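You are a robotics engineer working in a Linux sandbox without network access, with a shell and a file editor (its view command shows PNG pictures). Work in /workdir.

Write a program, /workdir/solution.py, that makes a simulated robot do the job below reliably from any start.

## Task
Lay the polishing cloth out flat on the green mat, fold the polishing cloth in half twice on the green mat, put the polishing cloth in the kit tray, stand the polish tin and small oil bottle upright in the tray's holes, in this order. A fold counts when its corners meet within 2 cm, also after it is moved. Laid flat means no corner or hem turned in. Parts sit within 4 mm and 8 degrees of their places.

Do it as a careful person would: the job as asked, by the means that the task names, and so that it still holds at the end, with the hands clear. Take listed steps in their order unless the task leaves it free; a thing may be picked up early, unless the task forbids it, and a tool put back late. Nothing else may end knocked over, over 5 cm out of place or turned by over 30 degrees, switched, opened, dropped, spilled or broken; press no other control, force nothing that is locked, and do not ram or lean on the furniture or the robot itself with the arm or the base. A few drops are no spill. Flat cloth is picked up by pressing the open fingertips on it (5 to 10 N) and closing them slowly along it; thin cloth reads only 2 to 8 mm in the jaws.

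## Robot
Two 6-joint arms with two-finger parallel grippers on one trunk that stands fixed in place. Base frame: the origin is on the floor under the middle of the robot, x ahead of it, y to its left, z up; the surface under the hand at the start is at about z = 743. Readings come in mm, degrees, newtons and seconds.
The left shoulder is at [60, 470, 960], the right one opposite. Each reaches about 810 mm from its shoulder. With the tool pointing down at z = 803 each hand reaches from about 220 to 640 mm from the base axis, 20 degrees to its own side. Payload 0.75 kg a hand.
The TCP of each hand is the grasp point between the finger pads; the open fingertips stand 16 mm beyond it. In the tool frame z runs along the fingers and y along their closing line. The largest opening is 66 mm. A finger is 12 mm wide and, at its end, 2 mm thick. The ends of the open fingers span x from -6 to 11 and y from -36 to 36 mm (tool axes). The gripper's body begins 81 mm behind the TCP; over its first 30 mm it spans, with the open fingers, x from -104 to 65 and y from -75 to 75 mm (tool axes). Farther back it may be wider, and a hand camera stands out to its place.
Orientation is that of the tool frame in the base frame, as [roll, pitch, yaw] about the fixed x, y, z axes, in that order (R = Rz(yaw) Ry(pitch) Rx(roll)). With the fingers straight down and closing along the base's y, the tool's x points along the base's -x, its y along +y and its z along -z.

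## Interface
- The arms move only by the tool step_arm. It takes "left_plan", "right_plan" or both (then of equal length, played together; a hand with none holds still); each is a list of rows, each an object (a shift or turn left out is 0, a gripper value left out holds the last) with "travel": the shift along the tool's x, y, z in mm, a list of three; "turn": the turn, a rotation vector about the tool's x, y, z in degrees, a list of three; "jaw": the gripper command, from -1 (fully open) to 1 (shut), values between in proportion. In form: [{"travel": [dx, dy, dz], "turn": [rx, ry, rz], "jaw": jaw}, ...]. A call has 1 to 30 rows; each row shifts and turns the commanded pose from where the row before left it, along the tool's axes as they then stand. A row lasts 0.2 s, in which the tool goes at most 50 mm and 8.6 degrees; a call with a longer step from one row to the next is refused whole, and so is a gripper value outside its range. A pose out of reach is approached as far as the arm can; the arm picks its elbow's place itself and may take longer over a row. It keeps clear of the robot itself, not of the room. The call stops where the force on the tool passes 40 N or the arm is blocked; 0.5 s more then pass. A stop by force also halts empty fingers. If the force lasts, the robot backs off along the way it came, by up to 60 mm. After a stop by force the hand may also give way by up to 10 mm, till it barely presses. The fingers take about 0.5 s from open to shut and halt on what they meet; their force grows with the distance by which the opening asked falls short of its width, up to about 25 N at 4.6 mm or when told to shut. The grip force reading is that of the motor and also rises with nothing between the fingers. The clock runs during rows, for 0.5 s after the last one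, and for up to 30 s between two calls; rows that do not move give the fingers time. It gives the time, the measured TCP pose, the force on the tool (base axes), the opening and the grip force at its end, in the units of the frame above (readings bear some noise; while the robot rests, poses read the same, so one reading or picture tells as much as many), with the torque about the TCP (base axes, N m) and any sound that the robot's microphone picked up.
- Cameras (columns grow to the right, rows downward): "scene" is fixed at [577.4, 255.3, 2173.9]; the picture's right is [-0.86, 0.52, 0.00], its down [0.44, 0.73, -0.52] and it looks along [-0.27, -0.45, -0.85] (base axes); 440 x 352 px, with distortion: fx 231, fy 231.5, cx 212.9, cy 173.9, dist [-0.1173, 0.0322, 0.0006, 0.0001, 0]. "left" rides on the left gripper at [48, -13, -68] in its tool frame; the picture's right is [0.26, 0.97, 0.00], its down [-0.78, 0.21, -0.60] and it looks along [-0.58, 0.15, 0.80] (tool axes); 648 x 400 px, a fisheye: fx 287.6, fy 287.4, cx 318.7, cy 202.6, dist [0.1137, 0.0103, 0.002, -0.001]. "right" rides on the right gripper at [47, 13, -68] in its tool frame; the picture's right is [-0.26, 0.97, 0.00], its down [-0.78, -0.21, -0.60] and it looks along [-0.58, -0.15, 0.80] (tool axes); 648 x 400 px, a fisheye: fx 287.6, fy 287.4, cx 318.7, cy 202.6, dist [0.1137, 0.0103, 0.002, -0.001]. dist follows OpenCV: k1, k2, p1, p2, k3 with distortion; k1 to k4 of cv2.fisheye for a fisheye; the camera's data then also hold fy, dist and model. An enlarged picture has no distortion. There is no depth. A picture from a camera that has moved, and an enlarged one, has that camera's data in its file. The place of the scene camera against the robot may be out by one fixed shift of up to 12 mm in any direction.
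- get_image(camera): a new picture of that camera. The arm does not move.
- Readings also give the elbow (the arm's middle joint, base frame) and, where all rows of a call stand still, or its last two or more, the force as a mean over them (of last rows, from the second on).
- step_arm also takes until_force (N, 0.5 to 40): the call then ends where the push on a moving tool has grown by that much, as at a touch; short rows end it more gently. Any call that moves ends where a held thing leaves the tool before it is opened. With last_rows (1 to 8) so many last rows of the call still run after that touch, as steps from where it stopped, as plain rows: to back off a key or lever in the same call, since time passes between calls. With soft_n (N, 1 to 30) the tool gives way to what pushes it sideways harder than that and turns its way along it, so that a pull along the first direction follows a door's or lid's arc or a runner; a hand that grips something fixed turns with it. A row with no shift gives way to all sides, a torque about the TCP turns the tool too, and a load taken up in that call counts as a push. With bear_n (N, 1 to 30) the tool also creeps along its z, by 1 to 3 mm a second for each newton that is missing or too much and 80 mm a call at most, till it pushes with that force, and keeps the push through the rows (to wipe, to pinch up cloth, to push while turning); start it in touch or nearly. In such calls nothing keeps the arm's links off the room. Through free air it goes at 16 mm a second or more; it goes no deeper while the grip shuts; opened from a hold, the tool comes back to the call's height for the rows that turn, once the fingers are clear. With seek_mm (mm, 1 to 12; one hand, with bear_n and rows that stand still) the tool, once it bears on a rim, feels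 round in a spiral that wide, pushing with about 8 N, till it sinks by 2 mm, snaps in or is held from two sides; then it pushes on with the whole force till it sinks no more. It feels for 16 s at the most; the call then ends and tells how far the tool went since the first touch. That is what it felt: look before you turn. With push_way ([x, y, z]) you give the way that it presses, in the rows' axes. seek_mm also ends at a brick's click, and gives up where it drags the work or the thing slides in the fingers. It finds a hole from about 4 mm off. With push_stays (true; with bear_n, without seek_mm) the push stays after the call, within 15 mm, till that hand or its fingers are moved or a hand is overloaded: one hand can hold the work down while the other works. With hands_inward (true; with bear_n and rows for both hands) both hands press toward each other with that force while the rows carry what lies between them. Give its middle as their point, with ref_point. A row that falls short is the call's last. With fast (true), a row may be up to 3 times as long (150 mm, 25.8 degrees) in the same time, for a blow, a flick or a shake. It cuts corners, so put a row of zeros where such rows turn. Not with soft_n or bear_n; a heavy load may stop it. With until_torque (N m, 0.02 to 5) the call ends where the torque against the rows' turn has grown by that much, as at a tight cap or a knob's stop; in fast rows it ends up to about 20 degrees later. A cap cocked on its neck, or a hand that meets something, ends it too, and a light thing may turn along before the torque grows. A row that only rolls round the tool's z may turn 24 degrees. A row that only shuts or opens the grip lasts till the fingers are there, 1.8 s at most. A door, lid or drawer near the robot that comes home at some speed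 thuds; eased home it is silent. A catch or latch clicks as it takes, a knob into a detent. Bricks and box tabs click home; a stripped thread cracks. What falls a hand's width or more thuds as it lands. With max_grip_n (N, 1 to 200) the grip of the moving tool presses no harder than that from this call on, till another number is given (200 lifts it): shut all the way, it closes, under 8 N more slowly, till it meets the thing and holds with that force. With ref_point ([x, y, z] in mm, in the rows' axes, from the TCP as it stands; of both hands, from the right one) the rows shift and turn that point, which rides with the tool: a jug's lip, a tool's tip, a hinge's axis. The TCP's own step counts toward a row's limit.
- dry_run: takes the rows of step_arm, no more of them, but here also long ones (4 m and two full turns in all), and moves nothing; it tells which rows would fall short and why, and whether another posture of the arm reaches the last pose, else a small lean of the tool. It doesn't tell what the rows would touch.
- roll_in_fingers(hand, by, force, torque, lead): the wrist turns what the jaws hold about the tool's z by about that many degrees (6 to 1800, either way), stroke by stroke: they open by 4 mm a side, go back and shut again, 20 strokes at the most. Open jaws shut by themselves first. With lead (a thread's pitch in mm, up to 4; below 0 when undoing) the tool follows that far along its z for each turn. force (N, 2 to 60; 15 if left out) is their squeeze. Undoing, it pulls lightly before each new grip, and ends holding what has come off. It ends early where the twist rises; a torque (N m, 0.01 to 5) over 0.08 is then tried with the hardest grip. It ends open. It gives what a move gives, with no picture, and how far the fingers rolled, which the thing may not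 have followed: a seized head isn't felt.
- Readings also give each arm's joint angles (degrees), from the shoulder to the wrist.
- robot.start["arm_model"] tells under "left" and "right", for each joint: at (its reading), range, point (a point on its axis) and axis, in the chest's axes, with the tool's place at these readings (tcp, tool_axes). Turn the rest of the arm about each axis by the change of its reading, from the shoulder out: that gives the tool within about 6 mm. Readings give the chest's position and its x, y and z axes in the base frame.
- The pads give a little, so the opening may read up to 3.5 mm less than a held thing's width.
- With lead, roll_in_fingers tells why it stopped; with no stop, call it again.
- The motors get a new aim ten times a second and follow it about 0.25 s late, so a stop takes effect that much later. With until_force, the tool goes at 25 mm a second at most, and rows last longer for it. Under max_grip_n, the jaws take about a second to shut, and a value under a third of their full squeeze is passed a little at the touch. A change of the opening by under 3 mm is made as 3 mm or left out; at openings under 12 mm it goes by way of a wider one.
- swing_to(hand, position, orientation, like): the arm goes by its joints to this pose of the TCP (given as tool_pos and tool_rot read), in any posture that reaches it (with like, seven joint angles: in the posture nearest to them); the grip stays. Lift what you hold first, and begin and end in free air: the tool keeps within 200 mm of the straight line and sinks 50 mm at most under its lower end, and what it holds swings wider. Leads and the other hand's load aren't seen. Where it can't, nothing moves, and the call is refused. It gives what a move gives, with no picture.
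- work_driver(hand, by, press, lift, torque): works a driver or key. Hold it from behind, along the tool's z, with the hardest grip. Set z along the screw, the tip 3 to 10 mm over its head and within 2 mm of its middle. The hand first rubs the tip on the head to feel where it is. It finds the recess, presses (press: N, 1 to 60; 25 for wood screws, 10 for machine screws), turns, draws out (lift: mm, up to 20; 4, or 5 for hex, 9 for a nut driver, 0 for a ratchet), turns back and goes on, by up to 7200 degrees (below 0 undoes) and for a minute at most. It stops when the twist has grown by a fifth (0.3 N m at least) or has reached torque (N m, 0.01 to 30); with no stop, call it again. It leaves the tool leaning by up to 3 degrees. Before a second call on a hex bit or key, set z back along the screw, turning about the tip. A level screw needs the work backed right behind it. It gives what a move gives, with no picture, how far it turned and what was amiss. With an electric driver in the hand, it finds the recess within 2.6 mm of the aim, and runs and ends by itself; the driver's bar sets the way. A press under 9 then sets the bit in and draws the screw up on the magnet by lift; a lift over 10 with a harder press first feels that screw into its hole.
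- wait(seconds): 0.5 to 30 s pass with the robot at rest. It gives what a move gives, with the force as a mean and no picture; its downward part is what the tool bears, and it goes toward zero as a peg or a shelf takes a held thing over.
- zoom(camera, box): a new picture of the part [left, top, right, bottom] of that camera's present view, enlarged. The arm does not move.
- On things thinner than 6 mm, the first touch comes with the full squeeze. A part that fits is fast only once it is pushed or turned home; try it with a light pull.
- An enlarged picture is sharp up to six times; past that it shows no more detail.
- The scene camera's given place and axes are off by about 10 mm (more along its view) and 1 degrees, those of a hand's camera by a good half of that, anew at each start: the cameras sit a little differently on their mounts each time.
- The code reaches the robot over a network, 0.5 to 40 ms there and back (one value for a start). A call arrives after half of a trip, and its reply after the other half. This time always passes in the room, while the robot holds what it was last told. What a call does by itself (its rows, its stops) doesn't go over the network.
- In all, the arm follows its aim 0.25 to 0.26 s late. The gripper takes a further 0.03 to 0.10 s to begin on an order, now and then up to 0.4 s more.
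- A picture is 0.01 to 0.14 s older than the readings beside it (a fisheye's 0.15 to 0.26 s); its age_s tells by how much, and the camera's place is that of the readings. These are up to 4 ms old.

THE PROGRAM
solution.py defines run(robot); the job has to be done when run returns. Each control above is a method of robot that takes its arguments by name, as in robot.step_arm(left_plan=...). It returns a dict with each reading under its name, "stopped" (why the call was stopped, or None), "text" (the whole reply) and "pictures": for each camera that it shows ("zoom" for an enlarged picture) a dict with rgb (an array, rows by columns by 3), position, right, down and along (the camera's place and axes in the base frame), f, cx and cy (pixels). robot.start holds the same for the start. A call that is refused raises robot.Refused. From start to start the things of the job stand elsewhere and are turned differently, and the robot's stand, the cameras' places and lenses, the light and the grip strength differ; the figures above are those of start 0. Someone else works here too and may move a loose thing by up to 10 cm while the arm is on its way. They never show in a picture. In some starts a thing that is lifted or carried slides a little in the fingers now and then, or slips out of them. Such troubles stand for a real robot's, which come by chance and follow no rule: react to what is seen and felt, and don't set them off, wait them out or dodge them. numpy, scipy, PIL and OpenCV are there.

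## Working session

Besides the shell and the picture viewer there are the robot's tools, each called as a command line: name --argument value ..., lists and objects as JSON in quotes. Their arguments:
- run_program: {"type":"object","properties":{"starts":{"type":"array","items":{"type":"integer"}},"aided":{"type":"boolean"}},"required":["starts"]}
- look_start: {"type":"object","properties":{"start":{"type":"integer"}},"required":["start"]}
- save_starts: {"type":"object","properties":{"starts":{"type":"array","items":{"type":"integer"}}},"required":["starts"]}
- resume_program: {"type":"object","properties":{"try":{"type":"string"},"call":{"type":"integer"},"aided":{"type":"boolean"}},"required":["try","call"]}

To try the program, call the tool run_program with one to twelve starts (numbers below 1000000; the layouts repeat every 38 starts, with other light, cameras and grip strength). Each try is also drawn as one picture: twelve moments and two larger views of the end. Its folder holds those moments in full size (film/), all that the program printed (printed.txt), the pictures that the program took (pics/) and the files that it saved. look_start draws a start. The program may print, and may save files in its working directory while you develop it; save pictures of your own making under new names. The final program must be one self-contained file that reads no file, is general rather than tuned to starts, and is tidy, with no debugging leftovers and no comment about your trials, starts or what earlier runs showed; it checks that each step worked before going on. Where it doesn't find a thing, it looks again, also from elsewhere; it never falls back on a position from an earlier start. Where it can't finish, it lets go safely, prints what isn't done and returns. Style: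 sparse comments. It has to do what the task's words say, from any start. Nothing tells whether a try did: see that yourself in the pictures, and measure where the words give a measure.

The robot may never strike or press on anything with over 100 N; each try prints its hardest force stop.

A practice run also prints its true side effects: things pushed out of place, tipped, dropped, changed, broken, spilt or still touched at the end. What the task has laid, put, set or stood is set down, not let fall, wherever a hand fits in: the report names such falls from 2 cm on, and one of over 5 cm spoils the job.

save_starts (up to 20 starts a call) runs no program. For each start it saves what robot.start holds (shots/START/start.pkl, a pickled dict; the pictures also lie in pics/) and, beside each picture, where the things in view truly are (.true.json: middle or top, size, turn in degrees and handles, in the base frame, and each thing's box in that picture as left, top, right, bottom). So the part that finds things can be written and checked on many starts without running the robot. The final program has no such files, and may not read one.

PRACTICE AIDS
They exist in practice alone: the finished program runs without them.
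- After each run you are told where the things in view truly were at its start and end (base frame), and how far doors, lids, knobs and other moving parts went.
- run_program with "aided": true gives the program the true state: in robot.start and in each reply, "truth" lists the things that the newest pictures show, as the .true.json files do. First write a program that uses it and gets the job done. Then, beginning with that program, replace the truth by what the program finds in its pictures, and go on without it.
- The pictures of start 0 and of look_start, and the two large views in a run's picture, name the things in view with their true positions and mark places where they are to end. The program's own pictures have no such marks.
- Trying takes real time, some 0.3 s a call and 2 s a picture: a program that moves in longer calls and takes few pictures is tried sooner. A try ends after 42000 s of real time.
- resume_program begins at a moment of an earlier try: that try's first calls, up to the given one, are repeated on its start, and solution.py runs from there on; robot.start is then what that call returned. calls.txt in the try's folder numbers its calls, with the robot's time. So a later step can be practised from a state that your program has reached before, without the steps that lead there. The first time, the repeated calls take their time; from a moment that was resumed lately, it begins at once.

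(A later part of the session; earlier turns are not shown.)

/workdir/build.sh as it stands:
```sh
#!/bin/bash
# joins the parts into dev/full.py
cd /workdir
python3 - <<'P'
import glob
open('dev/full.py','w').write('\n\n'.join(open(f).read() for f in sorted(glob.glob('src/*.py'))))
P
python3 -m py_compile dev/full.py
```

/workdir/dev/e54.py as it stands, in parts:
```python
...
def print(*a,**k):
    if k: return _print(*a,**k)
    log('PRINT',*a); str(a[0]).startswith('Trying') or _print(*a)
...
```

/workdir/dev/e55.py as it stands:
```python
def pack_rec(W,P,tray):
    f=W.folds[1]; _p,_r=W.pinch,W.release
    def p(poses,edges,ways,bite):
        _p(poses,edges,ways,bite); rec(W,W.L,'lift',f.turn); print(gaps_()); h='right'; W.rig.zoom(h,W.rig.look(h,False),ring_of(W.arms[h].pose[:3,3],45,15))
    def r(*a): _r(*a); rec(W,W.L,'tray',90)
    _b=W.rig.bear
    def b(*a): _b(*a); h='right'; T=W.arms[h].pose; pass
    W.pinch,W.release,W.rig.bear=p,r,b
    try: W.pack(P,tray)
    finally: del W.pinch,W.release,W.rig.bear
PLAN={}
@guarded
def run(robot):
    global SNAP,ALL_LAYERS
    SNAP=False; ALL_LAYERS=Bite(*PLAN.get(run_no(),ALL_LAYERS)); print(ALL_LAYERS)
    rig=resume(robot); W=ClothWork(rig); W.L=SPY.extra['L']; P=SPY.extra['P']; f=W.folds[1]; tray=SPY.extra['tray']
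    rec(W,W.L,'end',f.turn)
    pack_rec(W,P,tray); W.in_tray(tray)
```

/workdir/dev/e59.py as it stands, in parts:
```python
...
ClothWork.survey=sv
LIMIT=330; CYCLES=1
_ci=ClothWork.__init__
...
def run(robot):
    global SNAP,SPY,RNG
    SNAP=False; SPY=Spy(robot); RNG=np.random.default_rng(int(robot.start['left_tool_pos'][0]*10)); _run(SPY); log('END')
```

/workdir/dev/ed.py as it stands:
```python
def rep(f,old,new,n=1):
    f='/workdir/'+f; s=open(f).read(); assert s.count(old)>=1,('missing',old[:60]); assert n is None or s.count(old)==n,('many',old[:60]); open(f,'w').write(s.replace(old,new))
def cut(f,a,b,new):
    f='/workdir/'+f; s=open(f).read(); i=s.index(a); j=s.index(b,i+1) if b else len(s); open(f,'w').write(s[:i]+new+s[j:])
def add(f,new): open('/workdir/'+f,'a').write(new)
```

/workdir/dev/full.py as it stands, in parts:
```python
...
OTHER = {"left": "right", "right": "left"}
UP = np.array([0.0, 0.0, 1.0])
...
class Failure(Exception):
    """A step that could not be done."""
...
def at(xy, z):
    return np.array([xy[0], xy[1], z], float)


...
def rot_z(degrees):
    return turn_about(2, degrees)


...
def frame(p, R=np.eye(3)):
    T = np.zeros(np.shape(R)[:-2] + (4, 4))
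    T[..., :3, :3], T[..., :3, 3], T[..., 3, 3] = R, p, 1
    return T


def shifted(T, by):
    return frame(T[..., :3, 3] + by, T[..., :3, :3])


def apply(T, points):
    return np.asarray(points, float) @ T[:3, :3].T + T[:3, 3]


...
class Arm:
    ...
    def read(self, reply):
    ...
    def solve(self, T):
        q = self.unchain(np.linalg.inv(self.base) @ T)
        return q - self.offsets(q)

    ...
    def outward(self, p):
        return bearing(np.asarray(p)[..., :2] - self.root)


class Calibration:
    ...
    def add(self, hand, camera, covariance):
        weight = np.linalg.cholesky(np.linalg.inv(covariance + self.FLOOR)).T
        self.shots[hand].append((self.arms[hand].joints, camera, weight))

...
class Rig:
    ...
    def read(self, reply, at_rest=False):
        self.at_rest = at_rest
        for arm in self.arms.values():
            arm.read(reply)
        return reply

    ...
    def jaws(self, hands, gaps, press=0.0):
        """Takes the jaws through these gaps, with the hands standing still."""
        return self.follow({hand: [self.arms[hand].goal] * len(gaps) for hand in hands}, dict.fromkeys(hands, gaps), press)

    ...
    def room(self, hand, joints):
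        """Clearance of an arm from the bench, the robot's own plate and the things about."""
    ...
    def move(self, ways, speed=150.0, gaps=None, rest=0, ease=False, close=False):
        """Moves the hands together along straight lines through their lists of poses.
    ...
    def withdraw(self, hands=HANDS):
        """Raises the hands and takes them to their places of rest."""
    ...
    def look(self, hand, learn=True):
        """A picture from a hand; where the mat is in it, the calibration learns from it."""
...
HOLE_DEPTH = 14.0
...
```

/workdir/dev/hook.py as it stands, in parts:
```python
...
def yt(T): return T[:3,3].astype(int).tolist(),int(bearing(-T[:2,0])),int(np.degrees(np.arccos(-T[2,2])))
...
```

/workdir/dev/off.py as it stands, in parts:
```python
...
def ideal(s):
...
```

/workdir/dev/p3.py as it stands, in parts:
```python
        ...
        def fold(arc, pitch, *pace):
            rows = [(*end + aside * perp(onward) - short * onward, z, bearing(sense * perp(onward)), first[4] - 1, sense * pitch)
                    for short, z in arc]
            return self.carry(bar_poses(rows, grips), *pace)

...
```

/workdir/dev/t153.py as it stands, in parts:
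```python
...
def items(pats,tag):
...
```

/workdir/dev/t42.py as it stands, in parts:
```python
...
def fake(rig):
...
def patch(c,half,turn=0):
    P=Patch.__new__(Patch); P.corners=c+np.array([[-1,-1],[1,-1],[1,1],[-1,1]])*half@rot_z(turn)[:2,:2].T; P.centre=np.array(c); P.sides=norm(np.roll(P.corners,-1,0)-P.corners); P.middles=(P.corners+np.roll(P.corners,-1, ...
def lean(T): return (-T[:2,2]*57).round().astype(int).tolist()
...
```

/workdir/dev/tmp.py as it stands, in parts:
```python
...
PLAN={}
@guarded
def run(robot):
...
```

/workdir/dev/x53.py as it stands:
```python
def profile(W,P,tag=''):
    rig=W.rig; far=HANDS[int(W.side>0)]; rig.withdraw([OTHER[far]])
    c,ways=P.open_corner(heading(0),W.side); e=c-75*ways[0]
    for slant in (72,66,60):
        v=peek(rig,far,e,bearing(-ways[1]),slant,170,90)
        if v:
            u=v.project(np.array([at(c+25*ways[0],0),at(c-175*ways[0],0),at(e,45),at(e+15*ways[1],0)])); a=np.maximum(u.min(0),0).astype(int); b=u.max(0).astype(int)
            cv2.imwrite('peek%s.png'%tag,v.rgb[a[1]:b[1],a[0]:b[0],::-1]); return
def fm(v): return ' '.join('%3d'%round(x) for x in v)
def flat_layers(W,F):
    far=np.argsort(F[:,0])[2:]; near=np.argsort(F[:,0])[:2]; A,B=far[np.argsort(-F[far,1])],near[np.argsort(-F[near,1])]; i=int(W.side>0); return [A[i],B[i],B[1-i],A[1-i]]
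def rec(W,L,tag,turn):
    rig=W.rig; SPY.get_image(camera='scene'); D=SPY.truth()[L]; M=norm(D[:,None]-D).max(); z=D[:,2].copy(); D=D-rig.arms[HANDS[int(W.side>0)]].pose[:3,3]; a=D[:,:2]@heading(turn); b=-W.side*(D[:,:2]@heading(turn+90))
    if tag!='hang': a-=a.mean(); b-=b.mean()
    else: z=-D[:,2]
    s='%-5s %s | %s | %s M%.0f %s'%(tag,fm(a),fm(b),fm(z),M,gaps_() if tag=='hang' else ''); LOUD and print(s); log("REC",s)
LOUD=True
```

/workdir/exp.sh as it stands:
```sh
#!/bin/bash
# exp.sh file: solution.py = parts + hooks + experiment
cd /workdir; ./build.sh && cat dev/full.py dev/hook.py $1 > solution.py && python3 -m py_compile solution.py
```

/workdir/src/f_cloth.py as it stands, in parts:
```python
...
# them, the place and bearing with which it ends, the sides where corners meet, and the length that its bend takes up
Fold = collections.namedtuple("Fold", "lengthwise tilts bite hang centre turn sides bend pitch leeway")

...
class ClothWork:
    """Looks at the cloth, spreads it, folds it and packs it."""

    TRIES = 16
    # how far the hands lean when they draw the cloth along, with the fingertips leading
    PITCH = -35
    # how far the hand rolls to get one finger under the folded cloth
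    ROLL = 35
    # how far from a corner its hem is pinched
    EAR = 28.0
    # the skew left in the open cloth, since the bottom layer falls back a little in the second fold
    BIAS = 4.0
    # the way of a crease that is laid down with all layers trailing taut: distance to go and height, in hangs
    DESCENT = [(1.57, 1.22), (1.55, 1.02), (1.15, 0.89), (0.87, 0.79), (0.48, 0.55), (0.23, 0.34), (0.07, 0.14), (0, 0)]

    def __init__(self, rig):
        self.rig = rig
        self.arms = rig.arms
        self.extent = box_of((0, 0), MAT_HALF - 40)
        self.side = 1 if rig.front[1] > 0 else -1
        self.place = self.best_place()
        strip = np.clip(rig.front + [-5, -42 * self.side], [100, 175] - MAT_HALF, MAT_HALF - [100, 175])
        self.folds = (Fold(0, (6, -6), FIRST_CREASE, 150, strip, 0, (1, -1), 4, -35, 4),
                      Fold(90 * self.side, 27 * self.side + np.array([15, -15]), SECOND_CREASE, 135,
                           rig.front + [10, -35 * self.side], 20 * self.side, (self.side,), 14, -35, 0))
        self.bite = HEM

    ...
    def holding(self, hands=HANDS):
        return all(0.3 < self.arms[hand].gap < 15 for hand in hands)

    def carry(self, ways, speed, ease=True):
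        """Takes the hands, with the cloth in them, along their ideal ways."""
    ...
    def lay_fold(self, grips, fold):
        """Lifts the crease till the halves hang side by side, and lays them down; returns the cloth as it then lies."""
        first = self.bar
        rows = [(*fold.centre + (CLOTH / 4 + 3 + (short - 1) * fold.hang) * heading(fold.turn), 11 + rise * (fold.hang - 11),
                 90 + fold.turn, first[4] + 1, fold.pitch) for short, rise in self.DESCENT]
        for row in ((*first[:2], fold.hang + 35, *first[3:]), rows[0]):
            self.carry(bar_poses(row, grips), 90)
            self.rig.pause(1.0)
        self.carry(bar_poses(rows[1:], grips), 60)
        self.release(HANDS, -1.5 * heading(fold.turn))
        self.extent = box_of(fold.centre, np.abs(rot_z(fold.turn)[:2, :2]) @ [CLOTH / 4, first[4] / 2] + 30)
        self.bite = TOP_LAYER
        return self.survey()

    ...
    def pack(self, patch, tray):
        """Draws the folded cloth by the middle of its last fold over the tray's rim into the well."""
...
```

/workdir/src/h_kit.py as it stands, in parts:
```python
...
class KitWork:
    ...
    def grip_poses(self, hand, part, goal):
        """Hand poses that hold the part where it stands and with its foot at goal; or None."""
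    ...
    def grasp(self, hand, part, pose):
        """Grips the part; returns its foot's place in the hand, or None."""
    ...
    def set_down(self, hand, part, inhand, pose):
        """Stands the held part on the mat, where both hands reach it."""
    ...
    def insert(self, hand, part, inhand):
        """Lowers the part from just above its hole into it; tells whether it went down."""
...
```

```bash
cd /workdir && sed -n 1,125p src/b_arm.py
```

```text
# ---------------------------------------------------------------- arms

class Arm:
    """Kinematics of one arm, as read and as calibrated against the mat."""

    # joint offsets, camera mount shift and turn, sag of shoulder and elbow
    PRIOR = np.array([1.2, 1, 1, 3, 2, 3, 6, 6, 10, 0.5, 0.5, 0.5, 0.3, 0.3])
    # balls (x, y, z from the fingertips, radius) that cover the hand; the first two are the fingers
    BALLS = np.array([[0, 16, -24, 22], [0, -16, -24, 22], [0, 25, -68, 34], [0, -25, -68, 34],
                      [0, 42, -116, 42], [0, -42, -116, 42], [0, 0, -166, 48], [0, 0, -216, 48],
                      [-76, 0, -108, 40], [40, 0, -98, 28]], float)
    RADII = np.r_[BALLS[:, 3], [55] * 4]
    # the robot keeps the other arm this much farther off the wrist
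    BERTHS = np.array([0, 0, 0, 0, 0, 0, 3, 3, 0, 0, 11, 0, 0, 0])
    # how far each joint stays off its command: degrees, degrees per burden, degrees per N m
    FRICTION = np.array([0.3, 0.0, 0.25, 0.15, 0.13, 0.33])
    DRAG = np.array([0.0, 0.55, 0.27, 0.0, 0.0, 0.0])
    SAG = np.array([0.0, 0.95, 0.6, 0.0, 0.0, 0.0])
    SOFTNESS = np.array([0.3, 0.28, 0.24, 0.6, 0.24, 0.0])

    def __init__(self, hand, start):
        model = start["arm_model"][hand]
        points = np.array(model["point"])
        upper = points[3] - points[1]
        self.hand = hand
        self.spin = np.sign(model["axis"][0][2])
        self.shoulder = points[1] + np.round(start["chest position"])
        self.links = norm(upper), norm(points[5] - points[3]), norm(model["tcp"] - points[5]) + TIP
        self.crook = np.degrees(np.arccos(upper[2] / norm(upper))) - model["at"][1]
        self.stops = np.delete(model["range"], 2, 0).T
        self.low = np.maximum(self.stops[0] + 4, [-120, -30, 32, -100, 14, -168])
        self.high = np.minimum(self.stops[1] - 2, [120, 70, 165, 100, 124, 168])
        self.base = np.eye(4)
        self.errors = np.zeros(len(self.PRIOR))
        self.read(start)
        self.mount = np.linalg.inv(self.chain(self.joints)) @ camera_frame(start["pictures"][hand])
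        self.command = self.joints - 0.7 * self.SAG * self.burden(self.joints)
        self.goal = self.joints.copy()
        self.lead = np.zeros(6)
        self.bias = np.zeros(6)

    def read(self, reply):
        key = self.hand + "_"
        if key + "tool_pos" not in reply:
            return
        R = Rotation.from_euler("xyz", reply[key + "tool_rot"], degrees=True).as_matrix()
        self.joints = self.unchain(frame(reply[key + "tool_pos"] + TIP * R[:, 2], R))
        self.force = np.array(reply.get(key + "mean force", reply[key + "wrist_force"]))
        self.posture = list(reply[key + "joint angles"])
        self.gap = reply[key + "finger_gap"]

    def chain(self, q):
        """Fingertip pose in the base frame for joint angles q."""
        q = np.moveaxis(q, -1, 0)
        swivel = rot_z(self.spin * q[0])
        upper = swivel @ rot_y(q[1] + self.crook)
        fore = swivel @ rot_y(q[1] + q[2])
        tool = fore @ rot_z(self.spin * q[3]) @ rot_y(q[4]) @ rot_z(self.spin * q[5])
        tip = sum(R[..., 2] * length for R, length in zip((upper, fore, tool), self.links))
        return frame(self.shoulder + tip, tool)

    def tool(self, q):
        return self.chain(q) @ frame(-TIP * UP)

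    def unchain(self, T):
        """Joint angles for fingertip poses in the base frame; out of reach the arm is straight."""
        a, b, c = self.links
        wrist = T[..., :3, 3] - c * T[..., :3, 2] - self.shoulder
        bend = np.arccos(np.clip((norm(wrist) ** 2 - a * a - b * b) / (2 * a * b), -1, 1))
        lean = np.arctan2(norm(wrist[..., :2]), wrist[..., 2])
        lean = lean - np.arctan2(b * np.sin(bend), a + b * np.cos(bend))
        swivel, lean, bend = bearing(wrist), np.degrees(lean), np.degrees(bend)
        M = np.swapaxes(rot_z(swivel) @ rot_y(lean + bend), -1, -2) @ T[..., :3, :3]
        pitch = np.degrees(np.arccos(np.clip(M[..., 2, 2], -1, 1)))
        roll = np.degrees(np.arctan2(M[..., 2, 1], -M[..., 2, 0]))
        return np.stack([self.spin * swivel, lean - self.crook, bend + self.crook,
                         self.spin * bearing(M[..., 2]), pitch, self.spin * roll], -1)

    def burden(self, q):
        """How heavily the arm's weight bears on each joint."""
        load = np.zeros(q.shape)
        load[..., 2] = np.sin(np.radians(q[..., 1] + q[..., 2]))
        load[..., 1] = np.sin(np.radians(q[..., 1] + self.crook)) + 0.7 * load[..., 2]
        return load

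    def offsets(self, q):
        return self.errors[:6] + np.r_[0, self.errors[12:], 0, 0, 0] * (self.burden(q) - [0, 1.4, 0.9, 0, 0, 0])

    def aim(self, q, press):
        """The command that takes the joints on to q, and there presses down with so many newtons."""
        self.lead = self.lead + np.minimum(np.abs(q - self.goal) / 0.4, 1) * (np.sign(q - self.goal) - self.lead)
        self.goal = q
        burden = self.burden(q)
        levers = np.degrees(self.chain(q) - self.chain(q + np.eye(6)))[:, 2, 3] / 1000
        friction = self.lead * (self.FRICTION + self.DRAG * np.abs(burden))
        command = q + self.bias + friction - self.SAG * burden + self.SOFTNESS * levers * press
        return np.clip(command, self.stops[0] + 0.4, self.stops[1] - 0.4)

    def place(self, q):
        """True fingertip pose in the mat's frame for the readings q."""
        return self.base @ self.chain(q + self.offsets(q))

    def solve(self, T):
        q = self.unchain(np.linalg.inv(self.base) @ T)
        return q - self.offsets(q)

    def margin(self, T, roll=True):
        """Degrees by which poses keep off joint limits and singular postures."""
        q = self.solve(T)
        return np.minimum(q - self.low, self.high - q)[..., :5 + roll].min(-1)

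    def within_limits(self, way):
        """The poses of a way that begins here, with each joint held back at its limit."""
        q = np.degrees(np.unwrap(np.radians(np.vstack([self.goal, self.solve(way)])), axis=0))
        return self.place(np.clip(q[1:], self.low - 1, self.high + 1))

    def balls(self, q):
        """Centres of the balls that cover hand and forearm."""
        T = self.place(q)
        hand = self.BALLS[:, :3] @ np.swapaxes(T[..., :3, :3], -1, -2) + T[..., None, :3, 3]
        forearm = (rot_z(self.spin * q[..., 0]) @ rot_y(q[..., 1] + q[..., 2]))[..., None, :, 2]
        return np.concatenate([hand, hand[..., 7:8, :] - forearm * np.arange(60, 250, 60)[:, None]], -2)

    @property
    def home(self):
```

```bash
cd /workdir && sed -n 250,268p src/f_cloth.py; ./build.sh; cd dev; cat > t170.py <<'E'
from t42 import *
import sys
seen=set()
for s in range(38):
    rig=ideal(s)
    if not rig or tuple(rig.mat) in seen: continue
    seen.add(tuple(rig.mat)); res=[]
    for roll in map(int,sys.argv[1:]):
        rig=ideal(s); W=ClothWork(fake(rig)); o=[]; W.ROLL=roll
        _p,_r=W.pinch,W.release
        W.pinch=lambda P,*a,**k:(o.append(('P',[(*yt(T),int(rig.room(h,rig.arms[h].solve(T)))) for h,T in P.items()])),_p(P,*a,**k))[1]
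        W.release=lambda H,*a:(o.append(('R',[lean(rig.arms[h].target) for h in H])),_r(H,*a)); W.survey=lambda:None
        try:
            W.find_edge=lambda h,g,w:g; rig.look=rig.pause=lambda *a,**k:None
            f=W.folds[1]; W.pack(patch(f.centre,[81,81],f.turn),frame([-40,-385,0]))
        except Failure as e: o.append(str(e)[:22])
        res.append(str(o).translate(str.maketrans('','',"(),'[]")))
    print(s,rig.mat[:2].astype(int),W.side,' | '.join(res))
E
python3 t170.py 8 20 25 30
```

```text
                self.carry({hand: shifted(self.arms[hand].target, shift) for hand in holders}, 120)
            self.release(holders, -np.eye(2)[0] * (middle[2] > 50))
        if holders or shut:
            self.extent = box_of((0, 0), MAT_HALF - 40)

    def release(self, hands, onward):
        """Opens the jaws, keeping the lower fingertip at its height, and draws them off the cloth."""
        rig = self.rig
        poses = {hand: self.arms[hand].target for hand in hands}
        gaps = np.array([14, 20, 26, 26, 26])
        rig.follow({hand: self.arms[hand].solve(np.array([shifted(T, at(onward * gap / 5, 1 + gap / 2 * abs(T[2, 1]))) for gap in gaps]))
                    for hand, T in poses.items()}, dict.fromkeys(hands, gaps))
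        rig.move(rig.steer({hand: [shifted(self.arms[hand].target, at(26 * onward, z)) for z in (3, 60)] for hand in hands}), 70, close=True)

    def best_place(self):
        """The place on the mat for the open cloth's middle from which the hands best take its far corners."""
        free, wanted = MAT_HALF - CLOTH / 2 - [20, 16], self.rig.front - [15, 22 * self.side]

        def cost(place):
0 [493 -19] 1 P -70 8 33 R 0 7 | P -70 20 27 R 0 -5 | P -70 24 24 R 0 -10 | P 110 29 21 R 0 -15
1 [393  81] -1 P 70 9 33 R 10 7 | P 72 20 28 R 6 -5 | P 72 25 25 R 6 -10 | P 76 32 21 R 12 -14
2 [443  31] -1 P 70 9 33 R 10 7 | P 72 20 28 R 6 -5 | P 72 25 25 R 6 -10 | P 76 32 21 R 12 -14
3 [443 131] -1 P 70 9 33 R 5 4 | P 72 20 28 R 6 -5 | P 72 25 25 R 6 -10 | P 76 32 21 R 12 -14
7 [393 -69] 1 P -70 8 33 R 0 7 | P -70 20 27 R 0 -5 | P -70 24 24 R 0 -10 | P 110 29 21 R 0 -15
10 [393 -19] 1 P -70 8 33 R 0 7 | P -70 20 27 R 0 -5 | P -70 24 24 R 0 -10 | P 110 29 21 R 0 -15
11 [393  31] -1 P 70 9 33 R 10 7 | P 72 20 28 R 6 -5 | P 72 25 25 R 6 -10 | P 76 32 21 R 12 -14
18 [543 -69] 1 P -70 8 33 R 0 7 | P -70 20 27 R 0 -5 | P -70 24 24 R 0 -10 | P 110 29 21 R 0 -15
20 [443  81] -1 P 70 9 33 R 4 5 | P 72 20 28 R 6 -5 | P 72 25 25 R 6 -10 | P 76 32 21 R 12 -14
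21 [443 -69] 1 P -70 8 33 R 0 7 | P -70 20 27 R 0 -5 | P -70 24 24 R 0 -10 | P 110 29 21 R 0 -15
25 [493  81] -1 P 70 9 33 R 4 5 | P 72 20 28 R 6 -5 | P 72 25 25 R 6 -10 | P 76 32 21 R 12 -14
26 [393 131] -1 P 70 9 33 R 5 4 | P 72 20 28 R 6 -5 | P 72 25 25 R 6 -10 | P 76 32 21 R 12 -14
28 [443 -19] 1 P -70 8 33 R 0 7 | P -70 20 27 R 0 -5 | P -70 24 24 R 0 -10 | P 110 29 21 R 0 -15
```

```bash
cd /workdir && sed -i 's/    ROLL = 35/    ROLL = 30/' src/f_cloth.py && cat dev/x53.py dev/e55.py > dev/tmp.py && ./exp.sh dev/tmp.py
```

```text
(no output)
```

resume_program --try "165_start115" --call 228 --aided true

```text
start 115: the program ran to its end; ended at 386 s after 25 calls; force stops 0; side effects: none; picture: runs/171_start115/film.png
truly, at the start (base frame, mm): polishing cloth middle [370.0, 15.0, 760.0], its own corners [[332.0, 121.0, 744.0], [368.0, 17.0, 744.0], [432.0, -127.0, 744.0], [307.0, 67.0, 744.0]], 27% lying open; green mat top [393.0, 81.0, 743.0], turned -90.0 degrees; kit tray top [314.0, -304.0, 745.0], turned -90.0 degrees; polish tin middle [350.0, 391.0, 754.0], turned -119.0 degrees; small oil bottle middle [595.0, 387.0, 777.0], turned -56.0 degrees; kit tray middle [353.0, -304.0, 755.0], turned -90.0 degrees
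truly, at the end (base frame, mm): polishing cloth middle [317.0, -300.0, 749.0], its own corners [[238.0, -226.0, 746.0], [242.0, -220.0, 751.0], [239.0, -218.0, 749.0], [243.0, -221.0, 747.0]], 25% lying open; green mat top [393.0, 81.0, 743.0], turned -90.0 degrees; kit tray top [314.0, -304.0, 745.0], turned -90.0 degrees; polish tin middle [350.0, 391.0, 754.0], turned -119.0 degrees; small oil bottle middle [595.0, 387.0, 777.0], turned -56.0 degrees; kit tray middle [353.0, -304.0, 755.0], turned -90.0 degrees; teal dowel middle [302.0, -649.0, 783.0], turned -90.0 degrees; teal dowel middle [340.0, -649.0, 783.0], turned -90.0 degrees; teal dowel middle [378.0, -649.0, 783.0], turned -90.0 degrees; teal dowel middle [416.0, -649.0, 783.0], turned -90.0 degrees; dowel holder middle [378.0, -649.0, 751.0], turned -90.0 degrees
Bite(depth=3.0, gap=32.0, press=4.0)
end    -3   2   5  -3 |   3  -5  -1   3 |   1   2   4   6 M10 
lift   -3   1   5  -3 |   3  -5  -2   3 |   1   2   4   6 M10 
[66.0, 2.9]
tray   -5   0   3   1 |   2  -2   2  -2 |   3   4   6   8 M9
```

```bash
cd /workdir && cat src/h_kit.py
```

```text
# ---------------------------------------------------------------- packing the tin and the bottle

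class KitWork:
    """Finds the tray and the parts, and stands the parts in their holes."""

    # where to look, in turn: middle and half size
    AREAS = [((0, 310), (230, 60)), ((0, -370), (200, 130)), ((0, 0), (230, 230)), ((-130, 330), (130, 130)),
             ((150, 330), (150, 130)), ((-80, -420), (170, 200)), ((100, -420), (220, 200)), ((300, 0), (90, 300))]

    def __init__(self, rig):
        self.rig = rig
        self.arms = rig.arms
        self.feet = {}
        self.tray = None
        self.relay = at(np.clip(rig.front - [70, 0], 60 - MAT_HALF, MAT_HALF - 60), 0)

    def views(self, areas):
        for centre, half in areas:
            hand = self.rig.nearer(centre)
            self.rig.withdraw([OTHER[hand]])
            view = self.rig.inspect(hand, box_of(centre, half))
            if view:
                yield view

    def note(self, part, foot):
        self.feet[part] = foot
        self.rig.things[part.name] = (foot[:2], np.full(2, part.radius), foot[2] + part.height)

    def locate(self, *parts):
        """Looks for the parts where they were last seen, then all over the bench."""
        missing = list(parts)
        for view in self.views([(self.feet[part], (110, 110)) for part in parts if part in self.feet] + self.AREAS):
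            for part in missing[:]:
                foot = part.find(view)
                if foot is not None:
                    self.note(part, foot)
                    missing.remove(part)
            if not missing:
                return
        raise Failure(f"the {missing[0].name} was not found standing on the bench")

    def locate_tray(self):
        last = [] if self.tray is None else [(self.tray[:2, 3], self.rig.things["tray"][1] + 27)]
        for view in self.views(last + sorted(self.AREAS, key=lambda area: area[0][1] >= 0)):
            self.tray = find_tray(view)
            if self.tray is not None:
                self.rig.things["tray"] = (self.tray[:2, 3], np.abs(self.tray[:2, :2]) @ TRAY_HALF - 12, TRAY_TOP)
                return
        raise Failure("the kit tray was not found")

    def grip_poses(self, hand, part, goal):
        """Hand poses that hold the part where it stands and with its foot at goal; or None."""
        arm, rise = self.arms[hand], part.grip * UP
        turns, tilts = (a.ravel() for a in np.meshgrid(np.arange(-120, 121, 15), np.arange(0, 41, 5)))
        picks = hand_pose(self.feet[part] + rise, arm.outward(self.feet[part]) + turns, tilts)
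        drops = hand_pose(goal + rise, arm.outward(goal), tilts)
        self.rig.things.pop(part.name)
        ok = self.rig.clear_above(hand, picks) & self.rig.clear_above(hand, drops)
        cost = tilts / 10 + (turns / 70) ** 2 - np.minimum(self.rig.room(hand, arm.solve(picks)), 45) / 8
        self.note(part, self.feet[part])
        best = np.argmin(cost + 99 * ~ok)
        return (picks[best], drops[best]) if ok[best] else None

    def grasp(self, hand, part, pose):
        """Grips the part; returns its foot's place in the hand, or None."""
        rig, arm = self.rig, self.arms[hand]
        over = shifted(pose, (part.height - part.grip + 14) * UP)
        rig.swing({hand: shifted(over, 45 * UP)}, {hand: FULL_GAP})
        rig.settle(hand, over, 3)
        foot = part.find(rig.look(hand, learn=False), self.feet[part], 15)
        if foot is None:
            return None
        rig.things.pop(part.name)
        rig.settle(hand, shifted(over, foot - self.feet[part]), 1.2)
        if rig.move({hand: shifted(pose, foot - self.feet[part])}, 50, close=True):
            return None
        rig.jaws([hand], 2 * part.radius + np.array([8, 4, 0, -10, -10]))
        return apply(np.linalg.inv(arm.pose), foot) if self.holding(hand, part) else None

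    def holding(self, hand, part):
        return abs(self.arms[hand].gap - 2 * part.radius + 1.5) < 5

    def carry(self, hand, part, inhand, pose):
        """Carries the part just clear of everything till the hand is 12 mm above this pose."""
        rig, first = self.rig, self.arms[hand].target
        start, end = apply(first, inhand), apply(pose, inhand)
        ways = []
        for via in [(start + end) / 2, *ring_of(start, 80), *ring_of(end, 80)]:
            feet = np.vstack([np.linspace(a, b, int(norm(b - a) / 15) + 2) for a, b in ((start, via), (via, end))])
            tops = [top * (norm(np.maximum(np.abs(feet[:, :2] - centre) - half, 0)) < part.radius + 18)
                    for centre, half, top in rig.things.values()]
            feet[:, 2] = ndimage.maximum_filter1d(np.max(tops, 0), 3) + 12
            run = np.r_[0, np.cumsum(norm(np.diff(feet, axis=0)))]
            turns = rot_z(wrap(bearing(pose[:, 1]) - bearing(first[:, 1])) * np.clip((run - 50) / max(run[-1] - 90, 1), 0, 1))
            poses = frame(feet, turns @ first[:3, :3]) @ frame(-inhand)
            ways.append((feet[:, 2].sum() + 20 * feet[:, 2].max() + 1e4 * (~rig.feasible({hand: poses})).sum(), poses))
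        stopped = rig.move({hand: min(ways, key=lambda way: way[0])[1]}, 110, ease=True)
        self.feet[part] = apply(self.arms[hand].pose, inhand)
        return not stopped and self.holding(hand, part)

    def set_down(self, hand, part, inhand, pose):
        """Stands the held part on the mat, where both hands reach it."""
        if not self.carry(hand, part, inhand, pose):
            return False
        self.rig.move({hand: shifted(pose, 7 * UP)}, 30)
        self.rig.trim([hand])
        self.rig.move({hand: shifted(pose, -1.5 * UP)}, 20)
        self.feet[part] = at(apply(self.arms[hand].pose, inhand), 0)
        return True

    def insert(self, hand, part, inhand):
        """Lowers the part from just above its hole into it; tells whether it went down."""
        rig, arm = self.rig, self.arms[hand]
        for attempt in range(4):
            view = rig.look(hand, learn=False)
            foot = part.find(view, apply(arm.pose, inhand), 15, held=True)
            tray, quality = fit_tray(view, self.tray, [1, 1, 0, 0], [1.5, 0.8, 0.4, 0.2])
            if quality < 0.1 or not self.holding(hand, part):
                return False
            inhand = inhand if foot is None else apply(np.linalg.inv(arm.pose), foot)
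            rim = shifted(arm.target, apply(tray, part.hole) - apply(arm.target, inhand))
            rig.settle(hand, shifted(rim, 5 * UP), 0.7)
            rig.move({hand: shifted(rim, -7 * UP)}, 20, close=True)
            if arm.pose[2, 3] > rim[2, 3] - 3.5 and attempt:
                rig.seek(hand)
            if arm.pose[2, 3] < rim[2, 3] - 3.5:
                rig.move({hand: shifted(rim, -(HOLE_DEPTH + 2) * UP)}, 20, close=True)
                if arm.pose[2, 3] < rim[2, 3] - HOLE_DEPTH + 5:
                    return True
            rig.move({hand: shifted(rim, 12 * UP)}, 40, close=True)
        return False

    def let_go(self, hand, part):
        pose = self.arms[hand].target
        self.rig.jaws([hand], [2 * part.radius + 1, 2 * part.radius + 7, FULL_GAP])
        self.rig.move({hand: shifted(pose, (part.height - part.grip + 35) * UP)}, 70, ease=True, close=True)
        self.rig.trim([hand])
        self.note(part, self.feet[part])

    def seated(self, part, view):
        """Whether the view shows the part on the floor of its hole."""
        tray, _ = fit_tray(view, self.tray, [1, 1, 0, 0], [1.5, 0.8, 0.4])
        seat = apply(tray, part.hole) - HOLE_DEPTH * UP
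        foot = part.find(view, seat)
        return foot is not None and norm(foot - seat) < part.play + 2

    def stow(self, part):
        """Stands the part in its hole, by way of the mat if the tray's hand cannot reach it."""
        self.locate(part)
        for _ in range(8):
            packer = self.rig.nearer(self.tray[:2, 3])
            hand = packer if self.grip_poses(packer, part, self.relay) else OTHER[packer]
            if hand == packer:
                self.locate_tray()
            hole = apply(self.tray, part.hole)
            poses = self.grip_poses(hand, part, hole if hand == packer else self.relay)
            if poses is None:
                raise Failure(f"the {part.name} is out of reach")
            self.rig.withdraw([OTHER[hand]])
            inhand = self.grasp(hand, part, poses[0])
            placed = inhand is not None
            if placed and hand == packer:
                placed = self.carry(hand, part, inhand, poses[1])
                if placed and self.insert(hand, part, inhand):
                    self.feet[part] = hole - HOLE_DEPTH * UP
                elif placed:
                    turn = rot_z(self.arms[hand].outward(self.relay) - self.arms[hand].outward(hole))
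                    placed = self.set_down(hand, part, inhand, frame(self.relay + part.grip * UP, turn @ poses[1][:3, :3]))
            elif placed:
                placed = self.set_down(hand, part, inhand, poses[1])
            self.let_go(hand, part)
            view = self.rig.look(hand, learn=False)
            self.rig.withdraw([hand])
            if self.seated(part, view):
                return
            if not placed:
                self.locate(part)
        raise Failure(f"the {part.name} could not be stood in its hole")
```

```bash
cd /workdir/dev && python3 - <<'E'
from ed import *
f='src/h_kit.py'
cut(f,'''    def let_go(self, hand, part):''','''        self.rig.jaws([hand], [2 * part.radius + 1''','''    def bring(self, hand, part, pick, drop, to_hole):
        """Takes the part to its hole, or else to the mat; tells whether it got there."""
        arm, hole = self.arms[hand], apply(self.tray, part.hole)
        inhand = self.grasp(hand, part, pick)
        if inhand is None or to_hole and not self.carry(hand, part, inhand, drop):
            return False
        if to_hole:
            if self.insert(hand, part, inhand):
                self.feet[part] = hole - HOLE_DEPTH * UP
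                return True
            drop = frame(self.relay + part.grip * UP, rot_z(arm.outward(self.relay) - arm.outward(hole)) @ drop[:3, :3])
        return self.set_down(hand, part, inhand, drop)

    def let_go(self, hand, part):
        """Opens the jaws once the part stands, and raises the hand."""
        if self.holding(hand, part) and self.feet[part][2] > 3:
            self.rig.move({hand: shifted(self.arms[hand].target, -self.feet[part][2] * UP)}, 25, close=True)
            self.feet[part] = at(self.feet[part], 0)
        pose = self.arms[hand].target
''')
cut(f,'''            hole = apply(self.tray, part.hole)
            poses = self.grip_poses(hand, part, hole''','''            view = self.rig.look(hand, learn=False)
            self.rig.withdraw([hand])''','''            poses = self.grip_poses(hand, part, apply(self.tray, part.hole) if hand == packer else self.relay)
            if poses is None:
                raise Failure(f"the {part.name} is out of reach")
            self.rig.withdraw([OTHER[hand]])
            try:
                placed = self.bring(hand, part, *poses, hand == packer)
            finally:
                self.let_go(hand, part)
''')
f='src/f_cloth.py'
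rep(f,'sides bend pitch leeway','sides bend leeway')
rep(f,'(1, -1), 4, -35, 4)','(1, -1), 4, 4)')
rep(f,'(self.side,), 14, -35, 0)','(self.side,), 14, 0)')
rep(f,'first[4] + 1, fold.pitch)','first[4] + 1, self.PITCH)')
s=open('e59.py').read()
i=s.index('LIMIT=330'); j=s.index('@guarded')
s=s[:i]+'LIMIT=850\n'+s[j:]
s=s.replace(" RNG=np.random.default_rng(int(robot.start['left_tool_pos'][0]*10));","").replace(',RNG','')
open('e61.py','w').write(s)
E
cd .. && cat dev/x53.py dev/e61.py > dev/tmp.py && ./exp.sh dev/tmp.py; cat dev/t157.py
```

```text
import sys,glob,re
for run in sys.argv[1:]:
  for f in sorted(glob.glob('../runs/%s*/log.txt'%run)):
    o=[]; n=0
    for l in open(f):
        m=re.match(r'\[(\d+) t(\d+) r(\d+)\] (\w+) ?(.*)',l)
        if not m: continue
        k,t=m[4],m[5]
        if k=='SPREAD': n=0; o.append('\n  ')
        if k=='pinch': n+=1
        if k=='patch': u=t.split()[0]
        if k=='CHECKPOINT' and t=='flat': o.append('flat@%s n%d %s'%(m[1],n,u))
        if k=='REC':
            p=t.split('|'); v=[[int(x) for x in re.findall(r'-?\d+',q)][:4] for q in p]
            if t.startswith('strip'): o.append('S%d'%max(sum((r[i]-r[i+1])**2 for r in v)**.5 for i in(0,2)))
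            else: o.append('%s[%s]%s'%(t[0].upper(),'|'.join(' '.join(map(str,r)) for r in v[:2]+[v[2][2:]]),t.split()[-1]))
        if k=='disorder': o.append('(%s)@%s'%(' '.join(t.split()[:2]),m[1]))
        if k=='variant': o.append('g'+t[:2])
        if k=='PRINT' and 'did not meet' not in t and 'came apart' not in t: o.append('<%s@%s>'%(t.replace('Trying again: ','')[:26],m[1]))
        if k=='seated': o.append('seated' if t=='True' else '-')
        if k in('END','Traceback'): o.append('%s@%s t%s r%s'%(k,m[1],m[2],m[3]))
    print(f.split('/')[2].replace('start',''),*[x for i,x in enumerate(o) if i>1 or x.strip()])
```

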